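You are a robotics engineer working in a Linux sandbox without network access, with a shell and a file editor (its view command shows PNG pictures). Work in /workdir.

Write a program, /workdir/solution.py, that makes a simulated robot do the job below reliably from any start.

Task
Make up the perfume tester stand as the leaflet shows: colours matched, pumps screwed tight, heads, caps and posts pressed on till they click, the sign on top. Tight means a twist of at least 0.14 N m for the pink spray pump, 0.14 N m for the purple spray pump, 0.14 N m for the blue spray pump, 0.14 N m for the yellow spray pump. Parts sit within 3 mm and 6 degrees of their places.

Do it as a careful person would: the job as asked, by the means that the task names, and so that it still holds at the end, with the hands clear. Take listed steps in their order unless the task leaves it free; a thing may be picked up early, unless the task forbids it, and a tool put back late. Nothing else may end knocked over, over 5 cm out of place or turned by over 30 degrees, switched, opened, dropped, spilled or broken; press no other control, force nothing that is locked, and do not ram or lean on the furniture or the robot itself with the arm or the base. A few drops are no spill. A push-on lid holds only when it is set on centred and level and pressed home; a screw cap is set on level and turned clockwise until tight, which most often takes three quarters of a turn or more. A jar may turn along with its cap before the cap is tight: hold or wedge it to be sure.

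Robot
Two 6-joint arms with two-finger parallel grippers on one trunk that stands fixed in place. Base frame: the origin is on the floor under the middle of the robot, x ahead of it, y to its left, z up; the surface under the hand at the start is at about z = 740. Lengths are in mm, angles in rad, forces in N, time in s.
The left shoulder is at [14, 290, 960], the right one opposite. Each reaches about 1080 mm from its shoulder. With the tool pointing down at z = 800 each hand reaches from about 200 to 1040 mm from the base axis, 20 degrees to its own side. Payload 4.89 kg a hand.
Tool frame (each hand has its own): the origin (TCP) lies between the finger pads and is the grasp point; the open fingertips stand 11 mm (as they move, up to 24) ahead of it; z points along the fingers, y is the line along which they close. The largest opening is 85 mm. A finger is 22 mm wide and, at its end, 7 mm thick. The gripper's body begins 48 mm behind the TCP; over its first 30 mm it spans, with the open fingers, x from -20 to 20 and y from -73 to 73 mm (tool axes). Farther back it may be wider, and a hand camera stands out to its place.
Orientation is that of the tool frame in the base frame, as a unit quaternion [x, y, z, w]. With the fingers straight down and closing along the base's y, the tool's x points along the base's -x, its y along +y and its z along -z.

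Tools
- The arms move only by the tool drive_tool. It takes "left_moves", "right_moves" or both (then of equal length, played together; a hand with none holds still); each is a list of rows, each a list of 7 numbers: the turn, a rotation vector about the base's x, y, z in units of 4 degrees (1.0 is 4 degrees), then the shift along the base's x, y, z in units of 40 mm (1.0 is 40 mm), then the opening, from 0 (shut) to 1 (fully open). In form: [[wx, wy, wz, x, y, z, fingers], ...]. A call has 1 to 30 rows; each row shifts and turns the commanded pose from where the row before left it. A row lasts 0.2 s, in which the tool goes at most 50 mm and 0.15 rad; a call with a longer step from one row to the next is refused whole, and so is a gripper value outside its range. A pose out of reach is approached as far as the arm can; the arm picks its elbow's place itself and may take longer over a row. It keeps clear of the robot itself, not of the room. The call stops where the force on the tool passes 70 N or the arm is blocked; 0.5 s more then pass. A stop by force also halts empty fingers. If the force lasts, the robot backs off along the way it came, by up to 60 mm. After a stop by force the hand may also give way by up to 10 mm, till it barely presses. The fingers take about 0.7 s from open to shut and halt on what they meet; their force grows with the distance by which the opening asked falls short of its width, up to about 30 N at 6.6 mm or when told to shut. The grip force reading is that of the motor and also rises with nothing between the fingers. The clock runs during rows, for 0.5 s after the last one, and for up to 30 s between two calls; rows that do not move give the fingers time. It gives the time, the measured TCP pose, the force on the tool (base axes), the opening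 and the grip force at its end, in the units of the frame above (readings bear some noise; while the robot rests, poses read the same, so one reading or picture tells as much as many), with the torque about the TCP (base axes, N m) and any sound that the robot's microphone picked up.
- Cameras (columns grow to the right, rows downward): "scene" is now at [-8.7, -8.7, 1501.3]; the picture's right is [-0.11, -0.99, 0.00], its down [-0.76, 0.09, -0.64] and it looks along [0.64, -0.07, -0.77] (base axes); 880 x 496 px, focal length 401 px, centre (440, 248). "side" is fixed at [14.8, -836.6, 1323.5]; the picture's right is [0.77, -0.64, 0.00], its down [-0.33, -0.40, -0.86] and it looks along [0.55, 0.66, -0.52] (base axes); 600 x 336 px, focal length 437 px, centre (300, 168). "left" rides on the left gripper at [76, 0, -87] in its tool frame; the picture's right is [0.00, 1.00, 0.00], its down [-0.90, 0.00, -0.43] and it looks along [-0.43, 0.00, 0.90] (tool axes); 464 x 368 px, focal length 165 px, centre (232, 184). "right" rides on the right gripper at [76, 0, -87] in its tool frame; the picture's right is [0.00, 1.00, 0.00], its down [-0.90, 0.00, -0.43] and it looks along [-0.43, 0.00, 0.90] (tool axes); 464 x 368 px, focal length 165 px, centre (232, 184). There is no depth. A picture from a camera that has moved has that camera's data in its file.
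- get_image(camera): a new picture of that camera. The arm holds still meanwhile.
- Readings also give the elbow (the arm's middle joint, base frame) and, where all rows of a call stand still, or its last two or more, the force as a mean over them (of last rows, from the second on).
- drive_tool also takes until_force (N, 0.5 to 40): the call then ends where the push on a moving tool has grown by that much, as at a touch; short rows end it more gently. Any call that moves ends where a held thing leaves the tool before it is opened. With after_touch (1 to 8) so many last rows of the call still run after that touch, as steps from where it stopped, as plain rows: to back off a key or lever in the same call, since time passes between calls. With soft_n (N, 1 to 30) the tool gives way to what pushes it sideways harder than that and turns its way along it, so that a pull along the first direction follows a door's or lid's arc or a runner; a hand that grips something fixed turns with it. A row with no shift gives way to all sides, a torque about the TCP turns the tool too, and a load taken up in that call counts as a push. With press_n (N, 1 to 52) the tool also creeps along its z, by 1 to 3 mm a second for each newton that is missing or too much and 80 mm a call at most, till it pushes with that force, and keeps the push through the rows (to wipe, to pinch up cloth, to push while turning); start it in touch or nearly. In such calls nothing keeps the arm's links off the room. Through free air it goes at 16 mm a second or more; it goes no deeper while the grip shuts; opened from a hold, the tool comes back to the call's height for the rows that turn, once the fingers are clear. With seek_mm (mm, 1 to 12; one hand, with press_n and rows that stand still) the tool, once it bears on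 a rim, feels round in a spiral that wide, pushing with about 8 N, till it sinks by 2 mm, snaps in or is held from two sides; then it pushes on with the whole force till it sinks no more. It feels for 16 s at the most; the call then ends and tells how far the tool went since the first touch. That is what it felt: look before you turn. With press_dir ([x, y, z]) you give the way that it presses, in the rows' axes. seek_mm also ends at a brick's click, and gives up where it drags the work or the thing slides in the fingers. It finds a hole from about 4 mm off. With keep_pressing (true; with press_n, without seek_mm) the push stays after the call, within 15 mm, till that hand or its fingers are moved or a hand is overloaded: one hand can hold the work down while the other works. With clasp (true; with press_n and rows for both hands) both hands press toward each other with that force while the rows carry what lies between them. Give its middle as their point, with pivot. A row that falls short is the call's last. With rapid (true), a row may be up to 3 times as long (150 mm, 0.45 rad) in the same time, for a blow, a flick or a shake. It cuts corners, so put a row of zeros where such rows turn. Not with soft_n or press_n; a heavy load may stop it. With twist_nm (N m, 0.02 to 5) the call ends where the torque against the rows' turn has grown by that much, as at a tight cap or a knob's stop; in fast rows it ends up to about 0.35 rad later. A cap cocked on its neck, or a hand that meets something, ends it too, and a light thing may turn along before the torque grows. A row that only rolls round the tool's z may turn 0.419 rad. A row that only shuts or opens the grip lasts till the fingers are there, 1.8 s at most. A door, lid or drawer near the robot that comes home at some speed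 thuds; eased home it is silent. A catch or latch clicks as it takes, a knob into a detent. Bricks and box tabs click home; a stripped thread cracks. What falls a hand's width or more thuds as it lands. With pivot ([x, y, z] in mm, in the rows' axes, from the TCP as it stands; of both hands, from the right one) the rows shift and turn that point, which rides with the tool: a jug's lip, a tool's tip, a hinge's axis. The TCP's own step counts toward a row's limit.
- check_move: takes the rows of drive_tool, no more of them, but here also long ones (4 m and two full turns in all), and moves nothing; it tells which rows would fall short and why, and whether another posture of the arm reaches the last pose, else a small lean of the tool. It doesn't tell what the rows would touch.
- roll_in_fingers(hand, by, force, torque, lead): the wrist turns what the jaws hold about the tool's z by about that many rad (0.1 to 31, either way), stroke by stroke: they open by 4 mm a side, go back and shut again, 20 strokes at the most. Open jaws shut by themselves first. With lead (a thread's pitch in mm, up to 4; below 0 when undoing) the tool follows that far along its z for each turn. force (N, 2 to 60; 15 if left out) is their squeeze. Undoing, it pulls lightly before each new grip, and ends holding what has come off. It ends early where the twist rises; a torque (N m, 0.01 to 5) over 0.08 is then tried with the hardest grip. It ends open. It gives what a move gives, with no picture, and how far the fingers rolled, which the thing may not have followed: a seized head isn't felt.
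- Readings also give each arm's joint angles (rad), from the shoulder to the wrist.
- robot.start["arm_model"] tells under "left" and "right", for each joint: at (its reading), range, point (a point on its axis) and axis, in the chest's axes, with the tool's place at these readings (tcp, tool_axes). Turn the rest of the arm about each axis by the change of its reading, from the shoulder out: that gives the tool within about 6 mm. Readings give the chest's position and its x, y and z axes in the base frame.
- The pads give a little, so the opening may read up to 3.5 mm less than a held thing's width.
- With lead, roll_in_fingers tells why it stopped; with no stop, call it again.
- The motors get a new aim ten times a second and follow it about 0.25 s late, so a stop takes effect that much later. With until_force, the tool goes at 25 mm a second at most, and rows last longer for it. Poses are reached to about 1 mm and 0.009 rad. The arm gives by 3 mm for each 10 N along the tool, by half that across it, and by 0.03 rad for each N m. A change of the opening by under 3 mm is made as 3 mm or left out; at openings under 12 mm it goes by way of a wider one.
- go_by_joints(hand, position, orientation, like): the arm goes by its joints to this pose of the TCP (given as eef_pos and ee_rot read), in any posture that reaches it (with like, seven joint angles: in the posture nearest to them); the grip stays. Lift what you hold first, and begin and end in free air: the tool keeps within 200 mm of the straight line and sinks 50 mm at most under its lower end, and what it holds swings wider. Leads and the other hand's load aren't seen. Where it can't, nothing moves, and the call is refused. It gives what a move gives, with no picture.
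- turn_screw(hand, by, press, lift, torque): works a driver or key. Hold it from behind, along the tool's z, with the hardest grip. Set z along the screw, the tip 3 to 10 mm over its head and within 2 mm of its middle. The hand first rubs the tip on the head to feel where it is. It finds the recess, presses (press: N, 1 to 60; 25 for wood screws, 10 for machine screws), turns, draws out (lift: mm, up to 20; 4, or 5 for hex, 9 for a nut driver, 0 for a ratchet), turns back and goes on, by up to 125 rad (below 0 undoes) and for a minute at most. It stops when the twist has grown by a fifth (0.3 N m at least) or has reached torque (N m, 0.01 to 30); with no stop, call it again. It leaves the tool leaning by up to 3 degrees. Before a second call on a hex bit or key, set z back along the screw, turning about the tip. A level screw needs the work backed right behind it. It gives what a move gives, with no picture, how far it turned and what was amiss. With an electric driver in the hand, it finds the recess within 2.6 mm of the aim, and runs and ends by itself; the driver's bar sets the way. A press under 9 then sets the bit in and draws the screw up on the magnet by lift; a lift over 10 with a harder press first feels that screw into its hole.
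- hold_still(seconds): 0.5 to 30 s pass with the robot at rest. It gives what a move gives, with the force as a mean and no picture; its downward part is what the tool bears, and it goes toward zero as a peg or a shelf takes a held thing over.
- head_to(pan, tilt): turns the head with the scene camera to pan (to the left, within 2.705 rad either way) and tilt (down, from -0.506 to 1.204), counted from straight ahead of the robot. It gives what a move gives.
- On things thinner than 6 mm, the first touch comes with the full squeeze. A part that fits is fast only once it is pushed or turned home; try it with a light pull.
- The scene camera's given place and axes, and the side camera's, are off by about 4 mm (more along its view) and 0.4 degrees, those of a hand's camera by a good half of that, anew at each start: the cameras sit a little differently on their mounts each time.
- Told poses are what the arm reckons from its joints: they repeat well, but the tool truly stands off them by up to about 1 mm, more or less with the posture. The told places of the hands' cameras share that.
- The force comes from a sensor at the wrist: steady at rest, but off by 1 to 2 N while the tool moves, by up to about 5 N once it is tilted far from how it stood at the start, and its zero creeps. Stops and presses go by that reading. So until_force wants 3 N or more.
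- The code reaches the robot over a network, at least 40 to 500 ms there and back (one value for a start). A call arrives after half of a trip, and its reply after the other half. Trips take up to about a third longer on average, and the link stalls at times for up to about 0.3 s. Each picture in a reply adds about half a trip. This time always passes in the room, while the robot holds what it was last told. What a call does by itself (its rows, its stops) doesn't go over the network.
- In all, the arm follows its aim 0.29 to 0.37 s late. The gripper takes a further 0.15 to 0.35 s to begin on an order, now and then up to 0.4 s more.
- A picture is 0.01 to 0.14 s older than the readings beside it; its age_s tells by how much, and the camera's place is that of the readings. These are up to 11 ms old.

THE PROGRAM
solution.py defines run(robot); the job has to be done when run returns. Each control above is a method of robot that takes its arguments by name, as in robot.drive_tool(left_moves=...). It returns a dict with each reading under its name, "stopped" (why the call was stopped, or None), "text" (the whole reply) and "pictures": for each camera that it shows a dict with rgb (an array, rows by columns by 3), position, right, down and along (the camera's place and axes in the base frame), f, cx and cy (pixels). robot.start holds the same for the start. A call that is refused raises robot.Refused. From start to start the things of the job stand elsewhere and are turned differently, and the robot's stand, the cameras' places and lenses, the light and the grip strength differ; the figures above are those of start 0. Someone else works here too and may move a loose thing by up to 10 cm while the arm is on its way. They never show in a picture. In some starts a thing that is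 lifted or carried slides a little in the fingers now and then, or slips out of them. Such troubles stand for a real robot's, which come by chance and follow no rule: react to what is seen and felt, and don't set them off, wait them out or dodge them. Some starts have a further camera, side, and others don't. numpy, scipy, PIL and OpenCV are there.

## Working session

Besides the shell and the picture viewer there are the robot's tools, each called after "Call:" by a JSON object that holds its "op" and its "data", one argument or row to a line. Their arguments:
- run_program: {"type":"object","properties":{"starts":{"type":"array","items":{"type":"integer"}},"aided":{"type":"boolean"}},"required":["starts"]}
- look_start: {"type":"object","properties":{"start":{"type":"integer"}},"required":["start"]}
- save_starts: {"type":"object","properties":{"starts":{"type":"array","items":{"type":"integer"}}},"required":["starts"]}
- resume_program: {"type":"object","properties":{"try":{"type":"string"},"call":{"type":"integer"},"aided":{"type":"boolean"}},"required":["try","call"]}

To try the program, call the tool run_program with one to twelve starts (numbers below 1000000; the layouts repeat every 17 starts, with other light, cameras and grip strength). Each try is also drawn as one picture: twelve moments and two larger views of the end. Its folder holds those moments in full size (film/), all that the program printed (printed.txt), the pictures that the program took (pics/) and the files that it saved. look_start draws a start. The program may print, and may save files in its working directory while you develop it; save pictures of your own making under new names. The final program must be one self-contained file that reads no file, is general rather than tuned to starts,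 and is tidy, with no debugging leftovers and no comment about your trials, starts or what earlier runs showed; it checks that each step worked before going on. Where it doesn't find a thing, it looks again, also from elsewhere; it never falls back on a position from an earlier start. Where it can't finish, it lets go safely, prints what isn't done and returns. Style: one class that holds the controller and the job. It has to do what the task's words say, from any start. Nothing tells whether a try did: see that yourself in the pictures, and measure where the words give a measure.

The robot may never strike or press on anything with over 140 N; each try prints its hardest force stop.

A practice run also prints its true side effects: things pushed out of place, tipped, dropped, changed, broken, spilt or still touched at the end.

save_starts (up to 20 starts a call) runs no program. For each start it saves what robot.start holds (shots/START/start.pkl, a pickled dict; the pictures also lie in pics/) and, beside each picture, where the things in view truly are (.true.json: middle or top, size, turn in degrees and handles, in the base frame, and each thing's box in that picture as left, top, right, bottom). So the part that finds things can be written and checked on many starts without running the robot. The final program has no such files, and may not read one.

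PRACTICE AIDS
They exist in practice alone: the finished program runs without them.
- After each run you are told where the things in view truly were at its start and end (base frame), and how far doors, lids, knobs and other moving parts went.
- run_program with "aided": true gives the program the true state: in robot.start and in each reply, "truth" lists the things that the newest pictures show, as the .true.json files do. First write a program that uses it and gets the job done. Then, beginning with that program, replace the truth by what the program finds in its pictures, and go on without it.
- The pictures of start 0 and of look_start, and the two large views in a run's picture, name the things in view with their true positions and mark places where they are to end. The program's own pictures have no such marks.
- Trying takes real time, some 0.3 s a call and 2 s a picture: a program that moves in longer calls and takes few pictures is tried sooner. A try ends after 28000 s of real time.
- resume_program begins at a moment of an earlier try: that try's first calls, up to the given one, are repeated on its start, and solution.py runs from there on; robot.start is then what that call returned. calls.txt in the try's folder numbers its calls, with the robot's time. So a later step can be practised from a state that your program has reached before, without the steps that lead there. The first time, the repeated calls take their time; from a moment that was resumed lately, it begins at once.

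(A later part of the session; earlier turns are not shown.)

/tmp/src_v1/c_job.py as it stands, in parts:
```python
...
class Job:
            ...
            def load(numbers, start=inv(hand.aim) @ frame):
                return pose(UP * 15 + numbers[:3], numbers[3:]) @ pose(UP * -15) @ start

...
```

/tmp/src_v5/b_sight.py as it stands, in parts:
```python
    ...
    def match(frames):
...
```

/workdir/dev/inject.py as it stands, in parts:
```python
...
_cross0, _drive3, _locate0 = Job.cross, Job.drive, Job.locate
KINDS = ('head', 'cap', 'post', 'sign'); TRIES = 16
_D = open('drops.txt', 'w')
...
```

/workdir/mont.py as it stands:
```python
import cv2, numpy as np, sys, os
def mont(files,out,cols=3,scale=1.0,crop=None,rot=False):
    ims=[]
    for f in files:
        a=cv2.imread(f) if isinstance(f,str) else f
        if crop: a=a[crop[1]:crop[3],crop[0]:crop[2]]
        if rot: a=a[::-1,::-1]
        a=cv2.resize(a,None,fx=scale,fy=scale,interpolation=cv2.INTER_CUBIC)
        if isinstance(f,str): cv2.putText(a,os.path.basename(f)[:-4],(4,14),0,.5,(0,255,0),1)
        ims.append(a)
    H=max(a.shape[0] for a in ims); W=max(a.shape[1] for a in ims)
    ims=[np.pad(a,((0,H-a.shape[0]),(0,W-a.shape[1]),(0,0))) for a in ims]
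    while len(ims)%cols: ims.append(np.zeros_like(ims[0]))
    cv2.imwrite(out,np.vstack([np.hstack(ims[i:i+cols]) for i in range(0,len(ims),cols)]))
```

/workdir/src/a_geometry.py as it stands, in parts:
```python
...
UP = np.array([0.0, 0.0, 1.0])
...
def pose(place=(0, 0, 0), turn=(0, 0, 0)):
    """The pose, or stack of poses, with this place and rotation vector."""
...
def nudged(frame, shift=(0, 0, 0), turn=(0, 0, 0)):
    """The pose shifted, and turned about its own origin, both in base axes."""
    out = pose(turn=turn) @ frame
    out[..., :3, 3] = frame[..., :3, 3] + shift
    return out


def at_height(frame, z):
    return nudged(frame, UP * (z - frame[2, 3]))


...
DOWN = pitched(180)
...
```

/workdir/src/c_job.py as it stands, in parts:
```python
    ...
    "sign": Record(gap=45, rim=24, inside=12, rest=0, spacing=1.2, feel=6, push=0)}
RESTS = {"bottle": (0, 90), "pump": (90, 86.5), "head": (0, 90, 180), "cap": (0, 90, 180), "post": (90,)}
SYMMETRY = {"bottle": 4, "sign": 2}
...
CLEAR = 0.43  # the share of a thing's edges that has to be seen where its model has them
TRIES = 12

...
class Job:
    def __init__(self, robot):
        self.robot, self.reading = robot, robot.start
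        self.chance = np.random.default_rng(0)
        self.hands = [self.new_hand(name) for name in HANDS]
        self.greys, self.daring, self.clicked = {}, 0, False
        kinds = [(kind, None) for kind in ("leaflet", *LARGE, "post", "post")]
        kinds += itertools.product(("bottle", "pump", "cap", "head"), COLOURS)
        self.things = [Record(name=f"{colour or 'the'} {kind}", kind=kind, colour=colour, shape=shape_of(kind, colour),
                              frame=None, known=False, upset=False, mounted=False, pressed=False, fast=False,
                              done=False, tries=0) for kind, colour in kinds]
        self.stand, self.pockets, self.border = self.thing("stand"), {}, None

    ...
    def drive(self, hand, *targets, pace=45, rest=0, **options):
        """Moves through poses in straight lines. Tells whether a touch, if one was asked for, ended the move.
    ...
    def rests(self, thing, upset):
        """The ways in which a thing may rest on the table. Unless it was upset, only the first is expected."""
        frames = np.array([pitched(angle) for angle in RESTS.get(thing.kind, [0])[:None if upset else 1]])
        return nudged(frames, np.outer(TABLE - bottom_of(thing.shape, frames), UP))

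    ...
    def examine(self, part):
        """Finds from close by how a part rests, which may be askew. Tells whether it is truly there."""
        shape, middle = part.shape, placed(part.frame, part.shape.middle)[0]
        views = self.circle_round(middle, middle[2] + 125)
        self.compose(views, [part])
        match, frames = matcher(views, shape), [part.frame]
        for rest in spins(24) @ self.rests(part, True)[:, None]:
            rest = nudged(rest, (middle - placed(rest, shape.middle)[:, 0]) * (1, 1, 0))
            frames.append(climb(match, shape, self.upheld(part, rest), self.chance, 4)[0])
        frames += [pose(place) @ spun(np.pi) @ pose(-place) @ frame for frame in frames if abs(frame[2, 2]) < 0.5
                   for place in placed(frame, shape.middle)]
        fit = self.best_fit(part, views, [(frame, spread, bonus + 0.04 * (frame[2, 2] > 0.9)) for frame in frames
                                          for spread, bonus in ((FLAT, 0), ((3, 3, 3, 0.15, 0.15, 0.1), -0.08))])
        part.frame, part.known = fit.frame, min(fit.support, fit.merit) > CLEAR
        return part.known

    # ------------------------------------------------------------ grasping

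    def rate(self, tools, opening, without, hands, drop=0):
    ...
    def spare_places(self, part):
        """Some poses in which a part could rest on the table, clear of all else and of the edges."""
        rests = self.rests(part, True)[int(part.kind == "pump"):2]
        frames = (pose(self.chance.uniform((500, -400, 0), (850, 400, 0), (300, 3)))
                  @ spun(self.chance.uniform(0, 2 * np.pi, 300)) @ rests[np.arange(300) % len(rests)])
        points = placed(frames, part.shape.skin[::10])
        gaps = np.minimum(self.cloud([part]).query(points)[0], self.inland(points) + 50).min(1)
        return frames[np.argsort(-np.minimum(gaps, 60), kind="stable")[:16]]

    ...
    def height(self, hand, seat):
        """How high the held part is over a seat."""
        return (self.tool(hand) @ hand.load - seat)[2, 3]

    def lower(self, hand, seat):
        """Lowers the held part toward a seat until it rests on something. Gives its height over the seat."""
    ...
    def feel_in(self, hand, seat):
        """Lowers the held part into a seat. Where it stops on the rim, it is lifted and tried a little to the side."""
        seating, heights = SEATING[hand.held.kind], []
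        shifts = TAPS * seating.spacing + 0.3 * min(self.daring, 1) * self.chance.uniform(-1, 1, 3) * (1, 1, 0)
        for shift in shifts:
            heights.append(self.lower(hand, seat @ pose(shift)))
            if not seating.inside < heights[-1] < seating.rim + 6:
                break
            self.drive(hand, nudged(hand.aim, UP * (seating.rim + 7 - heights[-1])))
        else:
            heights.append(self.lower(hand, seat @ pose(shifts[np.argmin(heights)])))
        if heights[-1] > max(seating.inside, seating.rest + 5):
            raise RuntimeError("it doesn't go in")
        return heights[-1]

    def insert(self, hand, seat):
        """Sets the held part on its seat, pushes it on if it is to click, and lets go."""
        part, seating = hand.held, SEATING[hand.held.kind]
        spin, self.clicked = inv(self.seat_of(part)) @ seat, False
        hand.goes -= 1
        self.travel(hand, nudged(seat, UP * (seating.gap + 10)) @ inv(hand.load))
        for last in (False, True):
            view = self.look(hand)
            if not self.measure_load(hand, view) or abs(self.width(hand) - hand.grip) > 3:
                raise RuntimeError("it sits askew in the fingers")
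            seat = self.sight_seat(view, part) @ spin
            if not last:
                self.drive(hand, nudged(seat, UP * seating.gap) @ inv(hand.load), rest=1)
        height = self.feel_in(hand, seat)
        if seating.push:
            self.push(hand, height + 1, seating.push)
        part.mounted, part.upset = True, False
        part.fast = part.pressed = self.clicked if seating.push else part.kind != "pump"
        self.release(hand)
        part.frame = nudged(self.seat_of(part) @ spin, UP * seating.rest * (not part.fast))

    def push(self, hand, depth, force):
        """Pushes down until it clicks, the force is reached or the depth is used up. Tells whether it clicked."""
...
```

```bash
cd /workdir && ls runs | tail -20; cat runs/021_start170/drops.txt; grep -n "the post" runs/021_start170/log.txt | cut -c1-220 | head -80
```

```text
019_start110
019_start112
019_start113
019_start115
019_start117
019_start119
019_start120
019_start123
019_start126
019_start133
019_start135
019_start150
020_start124
020_start127
020_start130
020_start167
021_start170
021_start173
021_start176
021_start179
pink head pace 26 at 6 [ 532. -316.  822.] low 74 inland 81 up 1.00 -> [ 487. -320.  748.] moved 46 z [-0. -0.  1.] 
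pink head to the wall [20. 28.  0.]
purple head pace 26 at 3 [ 514. -267.  825.] low 77 inland 64 up 1.00 NOT FOUND it isn't found
yellow head pace 26 at 28 [ 627. -104.  840.] low 92 inland 184 up 1.00 -> [821. -34. 748.] moved 207 z [-0.99  0.15 -0.  ] 
blue head pace 26 at 24 [ 646. -106.  847.] low 99 inland 202 up 1.00 -> [643. -85. 748.] moved 21 z [0.28 0.96 0.  ] 
blue head to the wall [-33.  -9.   0.]
pink cap pace 26 at 17 [ 609. -224.  910.] low 154 inland 161 up 1.00 -> [ 757. -198.  756.] moved 150 z [-0.  0.  1.] 
pink cap to the wall [-111.  -28.    0.]
blue cap pace 26 at 4 [ 612. -523.  791.] low 35 inland 81 up 1.00 -> [ 611. -521.  756.] moved 2 z [-0. -0.  1.] 
yellow cap pace 15 at 14 [ 757. -110.  781.] low 25 inland 313 up 1.00 -> [ 764. -112.  756.] moved 8 z [-0. -0.  1.] 
the post pace 15 at 36 [514.  49. 874.] low 55 inland 60 up 1.00 NOT FOUND it isn't found
the post pace 15 at 29 [ 655. -108.  862.] low 43 inland 211 up 1.00 -> [ 661. -189.  747.] moved 82 z [-0.03  1.    0.  ] 
the post to the wall [-17.  -3.   0.]
purple cap pace 26 at 5 [ 645. -298.  844.] low 88 inland 194 up 1.00 -> [ 637. -296.  754.] moved 9 z [-0.97 -0.24 -0.  ] 
64: 107.9 #47  search the post [v1,v2,v3,v4,v5,v6..15] inf -> [[709.92 260.99 765.5 ]z[-0. -0.  1.]y88.4,0.52]  0.6s
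65: 107.9 #47  search the post [v1,v2,v3,v4,v5,v6..15] inf -> [[710.55 202.06 765.5 ]z[-0. -0.  1.]y95.7,0.42]  0.7s
1838:2791.3 #1029 advance the post plan(the post left cost=2.5 w=7.9 lean=-0 at=[709.92 260.99 908.53]z[ 0.  0. -1.]y58.4)
1839:2791.3 #1029  fetch plan(the post left cost=2.5 w=7.9 lean=-0 at=[709.92 260.99 908.53]z[ 0.  0. -1.]y58.4)
1844:2803.5 #1032    best_fit the post [v273] sup 0.79 col 0.03 d[ 0.05  0.04 -0.  ] r[ 0.   -0.    0.09]
1845:2803.5 #1032   sight the post left -> True  0.1s
1849:2810.0 #1035    best_fit the post [v274] sup 0.87 col 0.31 d[ 0.35 -0.63 -0.  ] r[0.   0.   0.11]
1850:2810.0 #1035   sight the post left -> True  0.1s
1856:2818.1 #1040   best_fit the post [v275] sup 0.84 col 0.19 d[-0.62 -0.2  -0.17] r[0.09 0.04 0.  ]
1861:2830.6 #1043   lose the post
1867:2832.4 #1044 advance the post None
1868:2832.4 #1044  locate the post
1877:2854.0 #1052   spot_fallen the post [v276,v277,v278,v279]
1878:2854.0 #1052    best_fit the post [v276,v277,v278,v279] sup 0.09 col -0.87 d[0.05 0.08 5.02] r[ 0. -0. -0.]
1879:2854.0 #1052    search the post [v276,v277,v278,v279] inf -> [[710.43 201.6  765.5 ]z[-0. -0.  1.]y89.3,0.10]  0.2s
1880:2854.0 #1052    search the post [v276,v277,v278,v279] inf -> [[710.55 200.14 765.5 ]z[-0. -0.  1.]y90.5,0.10]  0.2s
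1881:2854.0 #1052    search the post [v276,v277,v278,v279] inf -> [[708.34 201.22 765.5 ]z[-0. -0.  1.]y89.7,0.10]  0.2s
1907:2902.8 #1076   spot_fallen the post [v280,v281,v282,v283,v284,v285..11]
1908:2902.8 #1076    best_fit the post [v280,v281,v282,v283,v284,v285..11] sup 0.04 col -0.70 d[ 0.08 -0.16  6.08] r[-0. -0.  0.]
1909:2902.8 #1076    search the post [v280,v281,v282,v283,v284,v285..11] inf -> [[709.38 203.74 765.5 ]z[-0. -0.  1.]y91.0,0.10]  0.4s
1910:2902.8 #1076    search the post [v280,v281,v282,v283,v284,v285..11] inf -> [[710.12 201.9  765.5 ]z[-0. -0.  1.]y77.2,0.10]  0.4s
1911:2902.8 #1076    search the post [v280,v281,v282,v283,v284,v285..11] inf -> [[711.09 199.53 765.5 ]z[-0. -0.  1.]y92.6,0.10]  0.4s
1934:2945.3 #1096   spot_fallen the post [v291,v292,v293,v294,v295,v296..9]
1935:2945.3 #1096    best_fit the post [v291,v292,v293,v294,v295,v296..9] sup 0.05 col -0.69 d[-0.01  0.08  3.66] r[0. 0. 0.]
1936:2945.3 #1096    search the post [v291,v292,v293,v294,v295,v296..9] inf -> [[710.94 198.93 765.5 ]z[-0. -0.  1.]y86.1,0.10]  0.4s
1937:2945.3 #1096    search the post [v291,v292,v293,v294,v295,v296..9] inf -> [[709.61 202.91 765.5 ]z[-0. -0.  1.]y96.2,0.10]  0.4s
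1938:2945.3 #1096    search the post [v291,v292,v293,v294,v295,v296..9] inf -> [[708.65 204.79 765.5 ]z[-0. -0.  1.]y91.6,0.10]  0.4s
1940:2945.3 #1096  DROP the post pace 15 at 36 [514.  49. 874.] low 55 inland 60 up 1.00 NOT FOUND it isn't found
1945:2950.2 #1097 advance the post plan(the post right cost=4.1 w=7.9 lean=-15 at=[708.58 199.66 910.69]z[ 0.16  0.2  -0.97]y50.7)
1946:2950.2 #1097  fetch plan(the post right cost=4.1 w=7.9 lean=-15 at=[708.58 199.66 910.69]z[ 0.16  0.2  -0.97]y50.7)
1949:2961.8 #1099    best_fit the post [v300] sup 0.85 col 0.20 d[-0.21 -0.63 -0.  ] r[ 0.   -0.   -0.02]
1951:2961.8 #1099   sight the post right -> True  0.2s
1955:2968.2 #1102    best_fit the post [v301] sup 0.88 col 0.44 d[-0.35 -0.51 -0.  ] r[ 0.    0.   -0.07]
1957:2968.2 #1102   sight the post right -> True  0.1s
1963:2976.7 #1107   best_fit the post [v302] sup 0.73 col 0.15 d[0.36 0.15 0.07] r[-0.08 -0.05 -0.  ]
1968:2988.1 #1110   lose the post
1974:2990.0 #1111 advance the post None
1975:2990.0 #1111  locate the post
1985:3013.9 #1120   spot_fallen the post [v303,v304,v305,v306]
1986:3013.9 #1120    best_fit the post [v303,v304,v305,v306] sup 0.08 col -0.79 d[0.31 0.06 2.86] r[-0.  0.  0.]
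1987:3013.9 #1120    search the post [v303,v304,v305,v306] inf -> [[ 661.76 -249.51  746.72]z[-0.04  1.    0.  ]y92.1,0.67]  0.2s
1998:3042.2 #1130     best_fit the post [v307,v308,v309,v310] sup 0.49 col 0.70 d[ 1.27  0.52 -0.  ] r[ 0.    0.   -0.28]
1999:3042.2 #1130    examine the post -> True d[ 1.27  0.52 -0.  ] r[ 0.    0.   -0.28] [ 663.03 -248.98  746.72]z[-0.03  1.    0.  ]y91.8 1.7s
2000:3042.2 #1130  DROP the post pace 15 at 29 [ 655. -108.  862.] low 43 inland 211 up 1.00 -> [ 661. -189.  747.] moved 82 z [-0.03  1.    0.  ] 
2001:3042.2 #1130  DROP the post to the wall [-17.  -3.   0.]
2002:3042.2 #1130  shove the post
2003:3042.2 #1130   plan_shove the post -> [right,[ 699.61 -190.54  768.89]z[-0.33 -0.07 -0.94]y11.7,[-26.66  -5.5    0.  ]]  1.6s
2005:3050.1 #1131   lose the post
2010:3061.6 #1135 advance the post None
2011:3061.6 #1135  locate the post
2020:3082.4 #1143   spot_fallen the post [v311,v312,v313,v314]
2021:3082.4 #1143    best_fit the post [v311,v312,v313,v314] sup 0.05 col -0.84 d[-0.15 -0.07  3.63] r[-0.  0.  0.]
2022:3082.4 #1143    search the post [v311,v312,v313,v314] inf -> [[ 648.19 -135.65  746.72]z[-0.02 -1.    0.  ]y-91.0,0.70]  0.2s
2033:3110.3 #1153     best_fit the post [v315,v316,v317,v318] sup 0.51 col 0.67 d[ 1.24  1.7  -0.  ] r[-0.    0.    0.39]
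2034:3110.3 #1153    examine the post -> True d[ 1.24  1.7  -0.  ] r[-0.    0.    0.39] [ 649.43 -133.95  746.72]z[-0.01 -1.    0.  ]y-90.6 1.6s
2035:3110.3 #1153 advance the post plan(purple cap right RELAY cost=1.7 w=27.4 lean=-0 at=[ 611.87 -341.3   775.35]z[ 0.  0. -1.]y37.8)
2093:3221.7 #1187    measure the post [v330] [2.50,2.50,0,0,0,0.05] -> 0.42 d[-1.16  0.22 -0.  ] r[-0.   -0.    0.16] [ 648.27 -133.73  746.72]z[-0.01 -1.    0.  ]y-90.4 0.0s
2099:3228.1 #1190    measure the post [v331] [2.50,2.50,0,0,0,0.05] -> 0.50 d[-0.05  0.41  0.  ] r[0.   0.   0.24] [ 648.22 -133.32  746.72]z[-0. -1.  0.]y-90.2 0.0s
2141:3271.9 #1212 advance the post None
2142:3271.9 #1212  shove the post
2143:3271.9 #1212   plan_shove the post -> [left,[ 631.3  -134.52  768.89]z[-0.29 -0.18 -0.94]y-148.1,[ 22.31 -35.81   0.  ]]  11.4s
2147:3300.7 #1214   lose the post
2152:3313.0 #1218 advance the post None
2153:3313.0 #1218  locate the post
2164:3340.3 #1227   spot_fallen the post [v336,v337,v338,v339]
2165:3340.3 #1227    best_fit the post [v336,v337,v338,v339] sup 0.10 col -0.78 d[0.09 0.01 3.03] r[0. 0. 0.]
2166:3340.3 #1227    search the post [v336,v337,v338,v339] inf -> [[ 671.06 -146.05  746.72]z[-0.18 -0.98  0.  ]y-100.5,0.66]  0.2s
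2176:3366.9 #1236     best_fit the post [v340,v341,v342,v343] sup 0.46 col 0.72 d[ 2.08  4.79 -0.  ] r[-0.    0.    0.02]
2177:3366.9 #1236    examine the post -> True d[ 2.08  4.79 -0.  ] r[-0.    0.    0.02] [ 673.14 -141.26  746.72]z[-0.18 -0.98  0.  ]y-100.5 1.7s
2178:3366.9 #1236 advance the post None
2179:3366.9 #1236  shove the post
2180:3366.9 #1236   plan_shove the post -> [right,[ 645.61 -186.67  768.89]z[-0.33  0.08 -0.94]y-13.7,[32.23 -7.83  0.  ]]  2.0s
2182:3380.6 #1237   lose the post
2187:3392.7 #1241 advance the post None
2188:3392.7 #1241  locate the post
2197:3412.7 #1249   spot_fallen the post [v344,v345,v346,v347]
2198:3412.7 #1249    best_fit the post [v344,v345,v346,v347] sup 0.07 col -0.79 d[0.25 0.07 4.65] r[-0.  0. -0.]
2199:3412.7 #1249    search the post [v344,v345,v346,v347] inf -> [[ 660.19 -258.55  746.72]z[0.42 0.91 0.  ]y65.1,0.69]  0.2s
2210:3440.5 #1259     best_fit the post [v348,v349,v350,v351] sup 0.51 col 0.73 d[ 48.71 105.75  -0.  ] r[  -0.     -0.   -179.79]
2211:3440.5 #1259    examine the post -> True d[ 48.71 105.75  -0.  ] r[  -0.     -0.   -179.79] [ 708.9  -152.8   746.72]z[-0.42 -0.91  0.  ]y-114.6 1.6s
```

```bash
cd /workdir && sed -n 1866,1878p runs/021_start170/log.txt | cut -c1-260; ls runs/021_start170 runs/021_start170/film; python - <<'E'
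import cv2,pickle,numpy as np
ims=[]
for n in (276,277,278,279):
    d=pickle.load(open(f'runs/021_start170/v/{n:03d}.pkl','rb')); ims.append(cv2.imdecode(d['png'],1))
cv2.imwrite('view/p170.png',cv2.resize(np.vstack([np.hstack(ims[:2]),np.hstack(ims[2:])]),None,fx=1.4,fy=1.4))
E
sed -n '2211,$p' runs/021_start170/log.txt | grep -E "advance|!!|END" | cut -c1-200 | head -50
```

```text
2830.6 #1044   > drive l 4  [500.2, 29.8, 1002.5] F [0.1, 2.2, -1.2] Tz 0.04 w 21.7 0.0 ["left joints allow a turn about the tool's z of: [4.014, -1.92]"]
2832.4 #1044 advance the post None
2832.4 #1044  locate the post
2832.4 #1045   > drive l 25  [564.2, 93.4, 960.1] F [-0.3, 2.1, -0.4] Tz 0.06 w 85.1 0.1 ["left joints allow a turn about the tool's z of: [1.047, -5.061]"]
2839.6 #1046   look 276
2839.6 #1047   > drive l 15  [436.6, 93.7, 960.3] F [-0.2, 2.0, -0.5] Tz 0.04 w 85.1 0.0 ["left joints allow a turn about the tool's z of: [2.618, -3.316]"]
2844.4 #1048   look 277
2844.4 #1049   > drive l 15  [436.3, -33.7, 960.4] F [0.1, 2.4, -0.8] Tz 0.06 w 85.1 0.0 ["left joints allow a turn about the tool's z of: [4.363, -1.571]"]
2849.2 #1050   look 278
2849.2 #1051   > drive l 15  [564.0, -34.0, 959.8] F [-0.2, 2.2, -0.8] Tz 0.06 w 85.1 0.0 ["left joints allow a turn about the tool's z of: [5.934, -0.175]"]
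2854.0 #1052   look 279
2854.0 #1052   spot_fallen the post [v276,v277,v278,v279]
2854.0 #1052    best_fit the post [v276,v277,v278,v279] sup 0.09 col -0.87 d[0.05 0.08 5.02] r[ 0. -0. -0.]
runs/021_start170:
calls.txt
drops.txt
film
film.png
log.txt
pics
printed.txt
solution.py
v

runs/021_start170/film:
00_0s.png
01_51s.png
02_154s.png
03_247s.png
04_523s.png
05_869s.png
06_1226s.png
07_1514s.png
08_2077s.png
09_2562s.png
10_3326s.png
11_3592s.png
3440.5 #1259 advance the post plan(the post right RELAY cost=28.4 w=14 lean=105 at=[ 672.55 -232.03  767.  ]z[-0.11 -0.24 -0.97]y65.4)
3518.6 #1277 advance the post plan(the post right cost=26.0 w=7.9 lean=-60 at=[ 811.11 -213.15  767.5 ]z[-0.16  0.47 -0.87]y-71.2)
3592.2 #1306 END real 5192 cpu 345
```

View /workdir/view/p170.png

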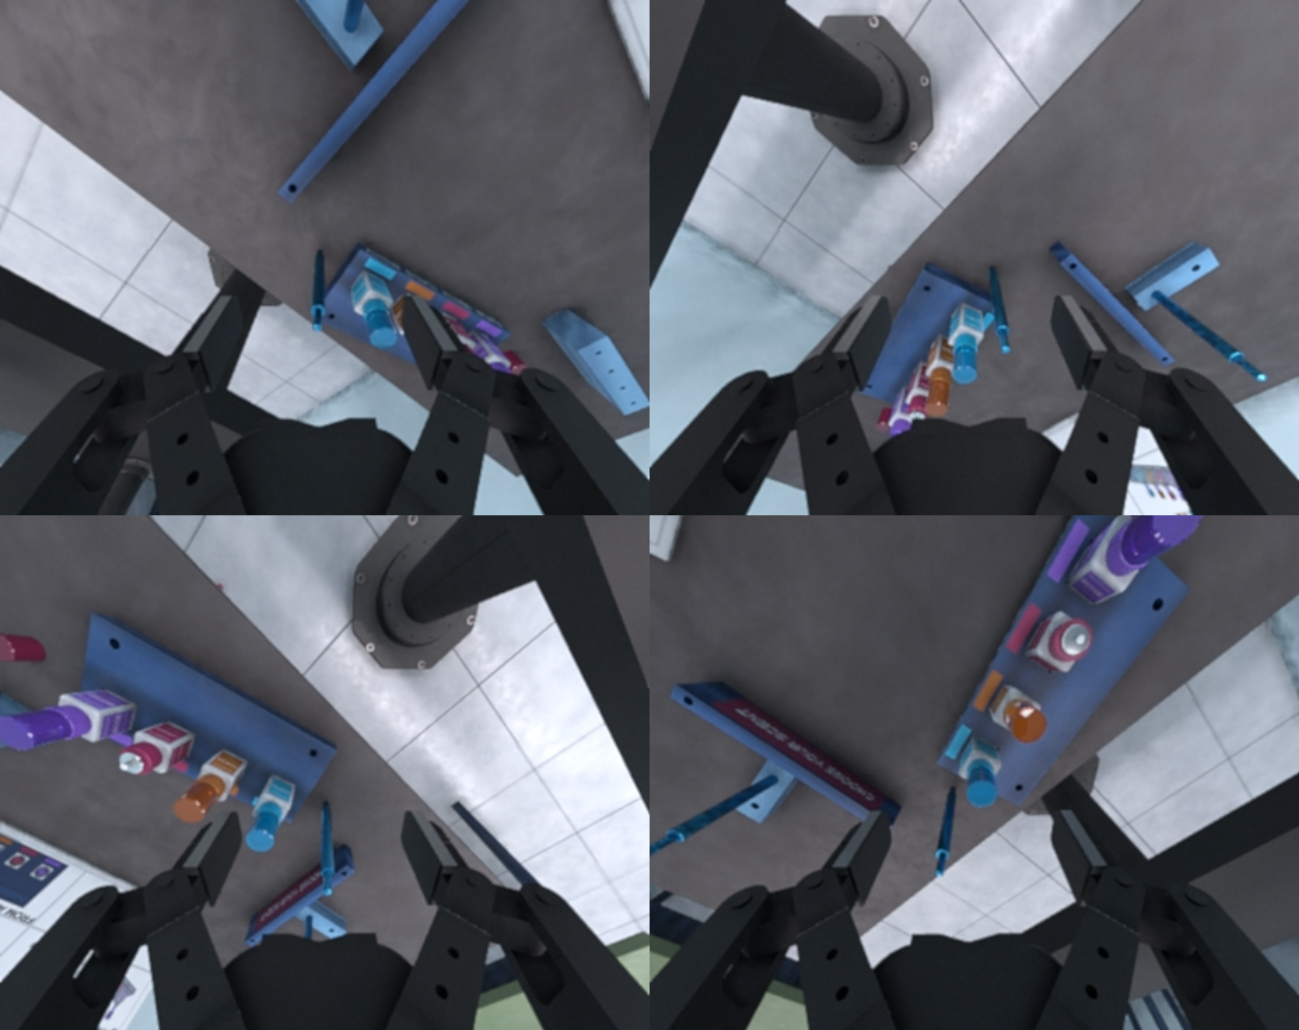

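```bash
cd /workdir && cat > /tmp/c.py <<'E'
import re,sys,glob,collections
for d in sorted(glob.glob('/workdir/runs/01[89]_*')+glob.glob('/workdir/runs/02*_*')):
    try: L=open(d+'/log.txt').read().split('\n')
    except: continue
    out=collections.defaultdict(list); part=None; mode=None; h=None
    for l in L:
        m=re.match(r'\s*[\d.]+ #(\d+)\s+(.*)',l)
        if not m: continue
        t=m[2]
        if t.startswith('advance'): part=' '.join(t.split()[1:3])
        if t.startswith('insert'): mode='i'
        if t.startswith('press'): mode='p'
        if t.startswith('lower'): h=float(t.split('->')[1].split()[0])
        if t.startswith('push') and part.split()[1] in('head','cap'):
            ok=t.split('->')[1].split()[0]=='True'
            out[part.split()[1]].append((f'{h:.1f}' if mode=='i' else 'P')+('+' if ok else '-'))
    print(d[-12:],dict(out))
E
python /tmp/c.py | tr -d "'," ; cat dev/hollow.py
```

```text
020_start124 {}
020_start127 {head: [5.0+ 6.9+]}
020_start130 {head: [5.5+ 6.9+]}
020_start167 {head: [5.1+]}
021_start170 {head: [5.2+ 6.4- 4.7+ 6.7- P- 6.4- P- 6.3- P- 6.5- P- 6.3- 6.7+] cap: [2.2+ 2.2+ 2.2+ 1.6+]}
021_start173 {head: [6.0+ P- 5.4+ 5.6- P+ 5.5+] cap: [2.2+]}
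021_start176 {head: [5.8+ 6.4+ P- 5.5+ 5.7+] cap: [2.2+ 2.1+ 2.1+]}
021_start179 {head: [5.5+ 5.6+ 6.5+ P- 7.1- P- 5.5+] cap: [1.9+ 1.9+ 2.1+]}
import sys; sys.path[:0]=['/workdir/dev']
from replay import *
from mont import mont
BORE={'head':3.3,'cap':11.2}
def metric(d,kind,F):
    sh=shape_of(kind,None); H=sh.corners[:,2].max(); R=sh.corners[:,0].max(); b=BORE[kind]
    rgb=cv2.imdecode(d['png'],1); v=Record(focal=d['focal'],centre=d['centre'])
    radii=np.r_[np.linspace(.2,.65,4)*b,np.linspace(b+1,R,4)]
    P=np.dstack([radii[:,None,None]*circle(),np.full((8,32),H)])
    px=pixel_of(v,placed(inv(d['frame'])@F,P)).astype('f4')
    s=cv2.remap(rgb.astype('f4'),px,None,cv2.INTER_LINEAR).sum(2)
    q=px.mean((0,1)); zoom=30/(R*d['focal']/norm(d['frame'][:3,3]-placed(F,P[0])[0]))
    im=cv2.warpAffine(rgb[...,::-1].copy(),np.array([[zoom,0,45-zoom*q[0]],[0,zoom,45-zoom*q[1]]]),(90,90),flags=cv2.INTER_CUBIC)
    return np.median(s[:4])/np.median(s[4:].max(0)),np.std(s[:4])/np.mean(s[:4]),im
def one(run):
    out=[]; L=open(f'/workdir/runs/{run}/log.txt').read()
    for m in re.finditer(r'look (\d+)\n.*best_fit (\w+) (head|cap) .*\n.*best_fit the stand.*\n(?:.*\n){1,2}.*> drive.*\n.*look (\d+)\n.*best_fit \w+ (?:head|cap) .*\n.*best_fit the stand',L):
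        d=raw(run,int(m[4]))
        if not d['held']: continue
        F=d['tool']@d['load']; out.append((m[3],*metric(d,m[3],F),run[:3]+run[9:],m[4],round(np.degrees(np.arccos(-d['tool'][2,2])))))
    return out
if __name__=='__main__':
    import multiprocessing as mp
    with mp.Pool(2) as p: R=sum(p.map(one,[os.path.basename(r) for a in sys.argv[1:] for r in glob.glob(f'/workdir/runs/{a}_*') if os.path.exists(r+'/log.txt')]),[])
    ims=[]
    for k in BORE:
        A=sorted([r for r in R if r[0]==k],key=lambda r:r[1]); print(k,len(A),np.round([r[1] for r in A[:48]],2).tolist(),np.percentile([r[1] for r in A],[50,100]))
        for r in A[:48]:
            im=r[3]; cv2.putText(im,f'{r[1]:.2f} {r[6]}',(2,11),0,.38,(0,255,0),1); cv2.putText(im,f'{r[4]}',(2,87),0,.35,(0,255,0),1); ims.append(im)
    mont(ims,'/workdir/view/a.png',16)
```

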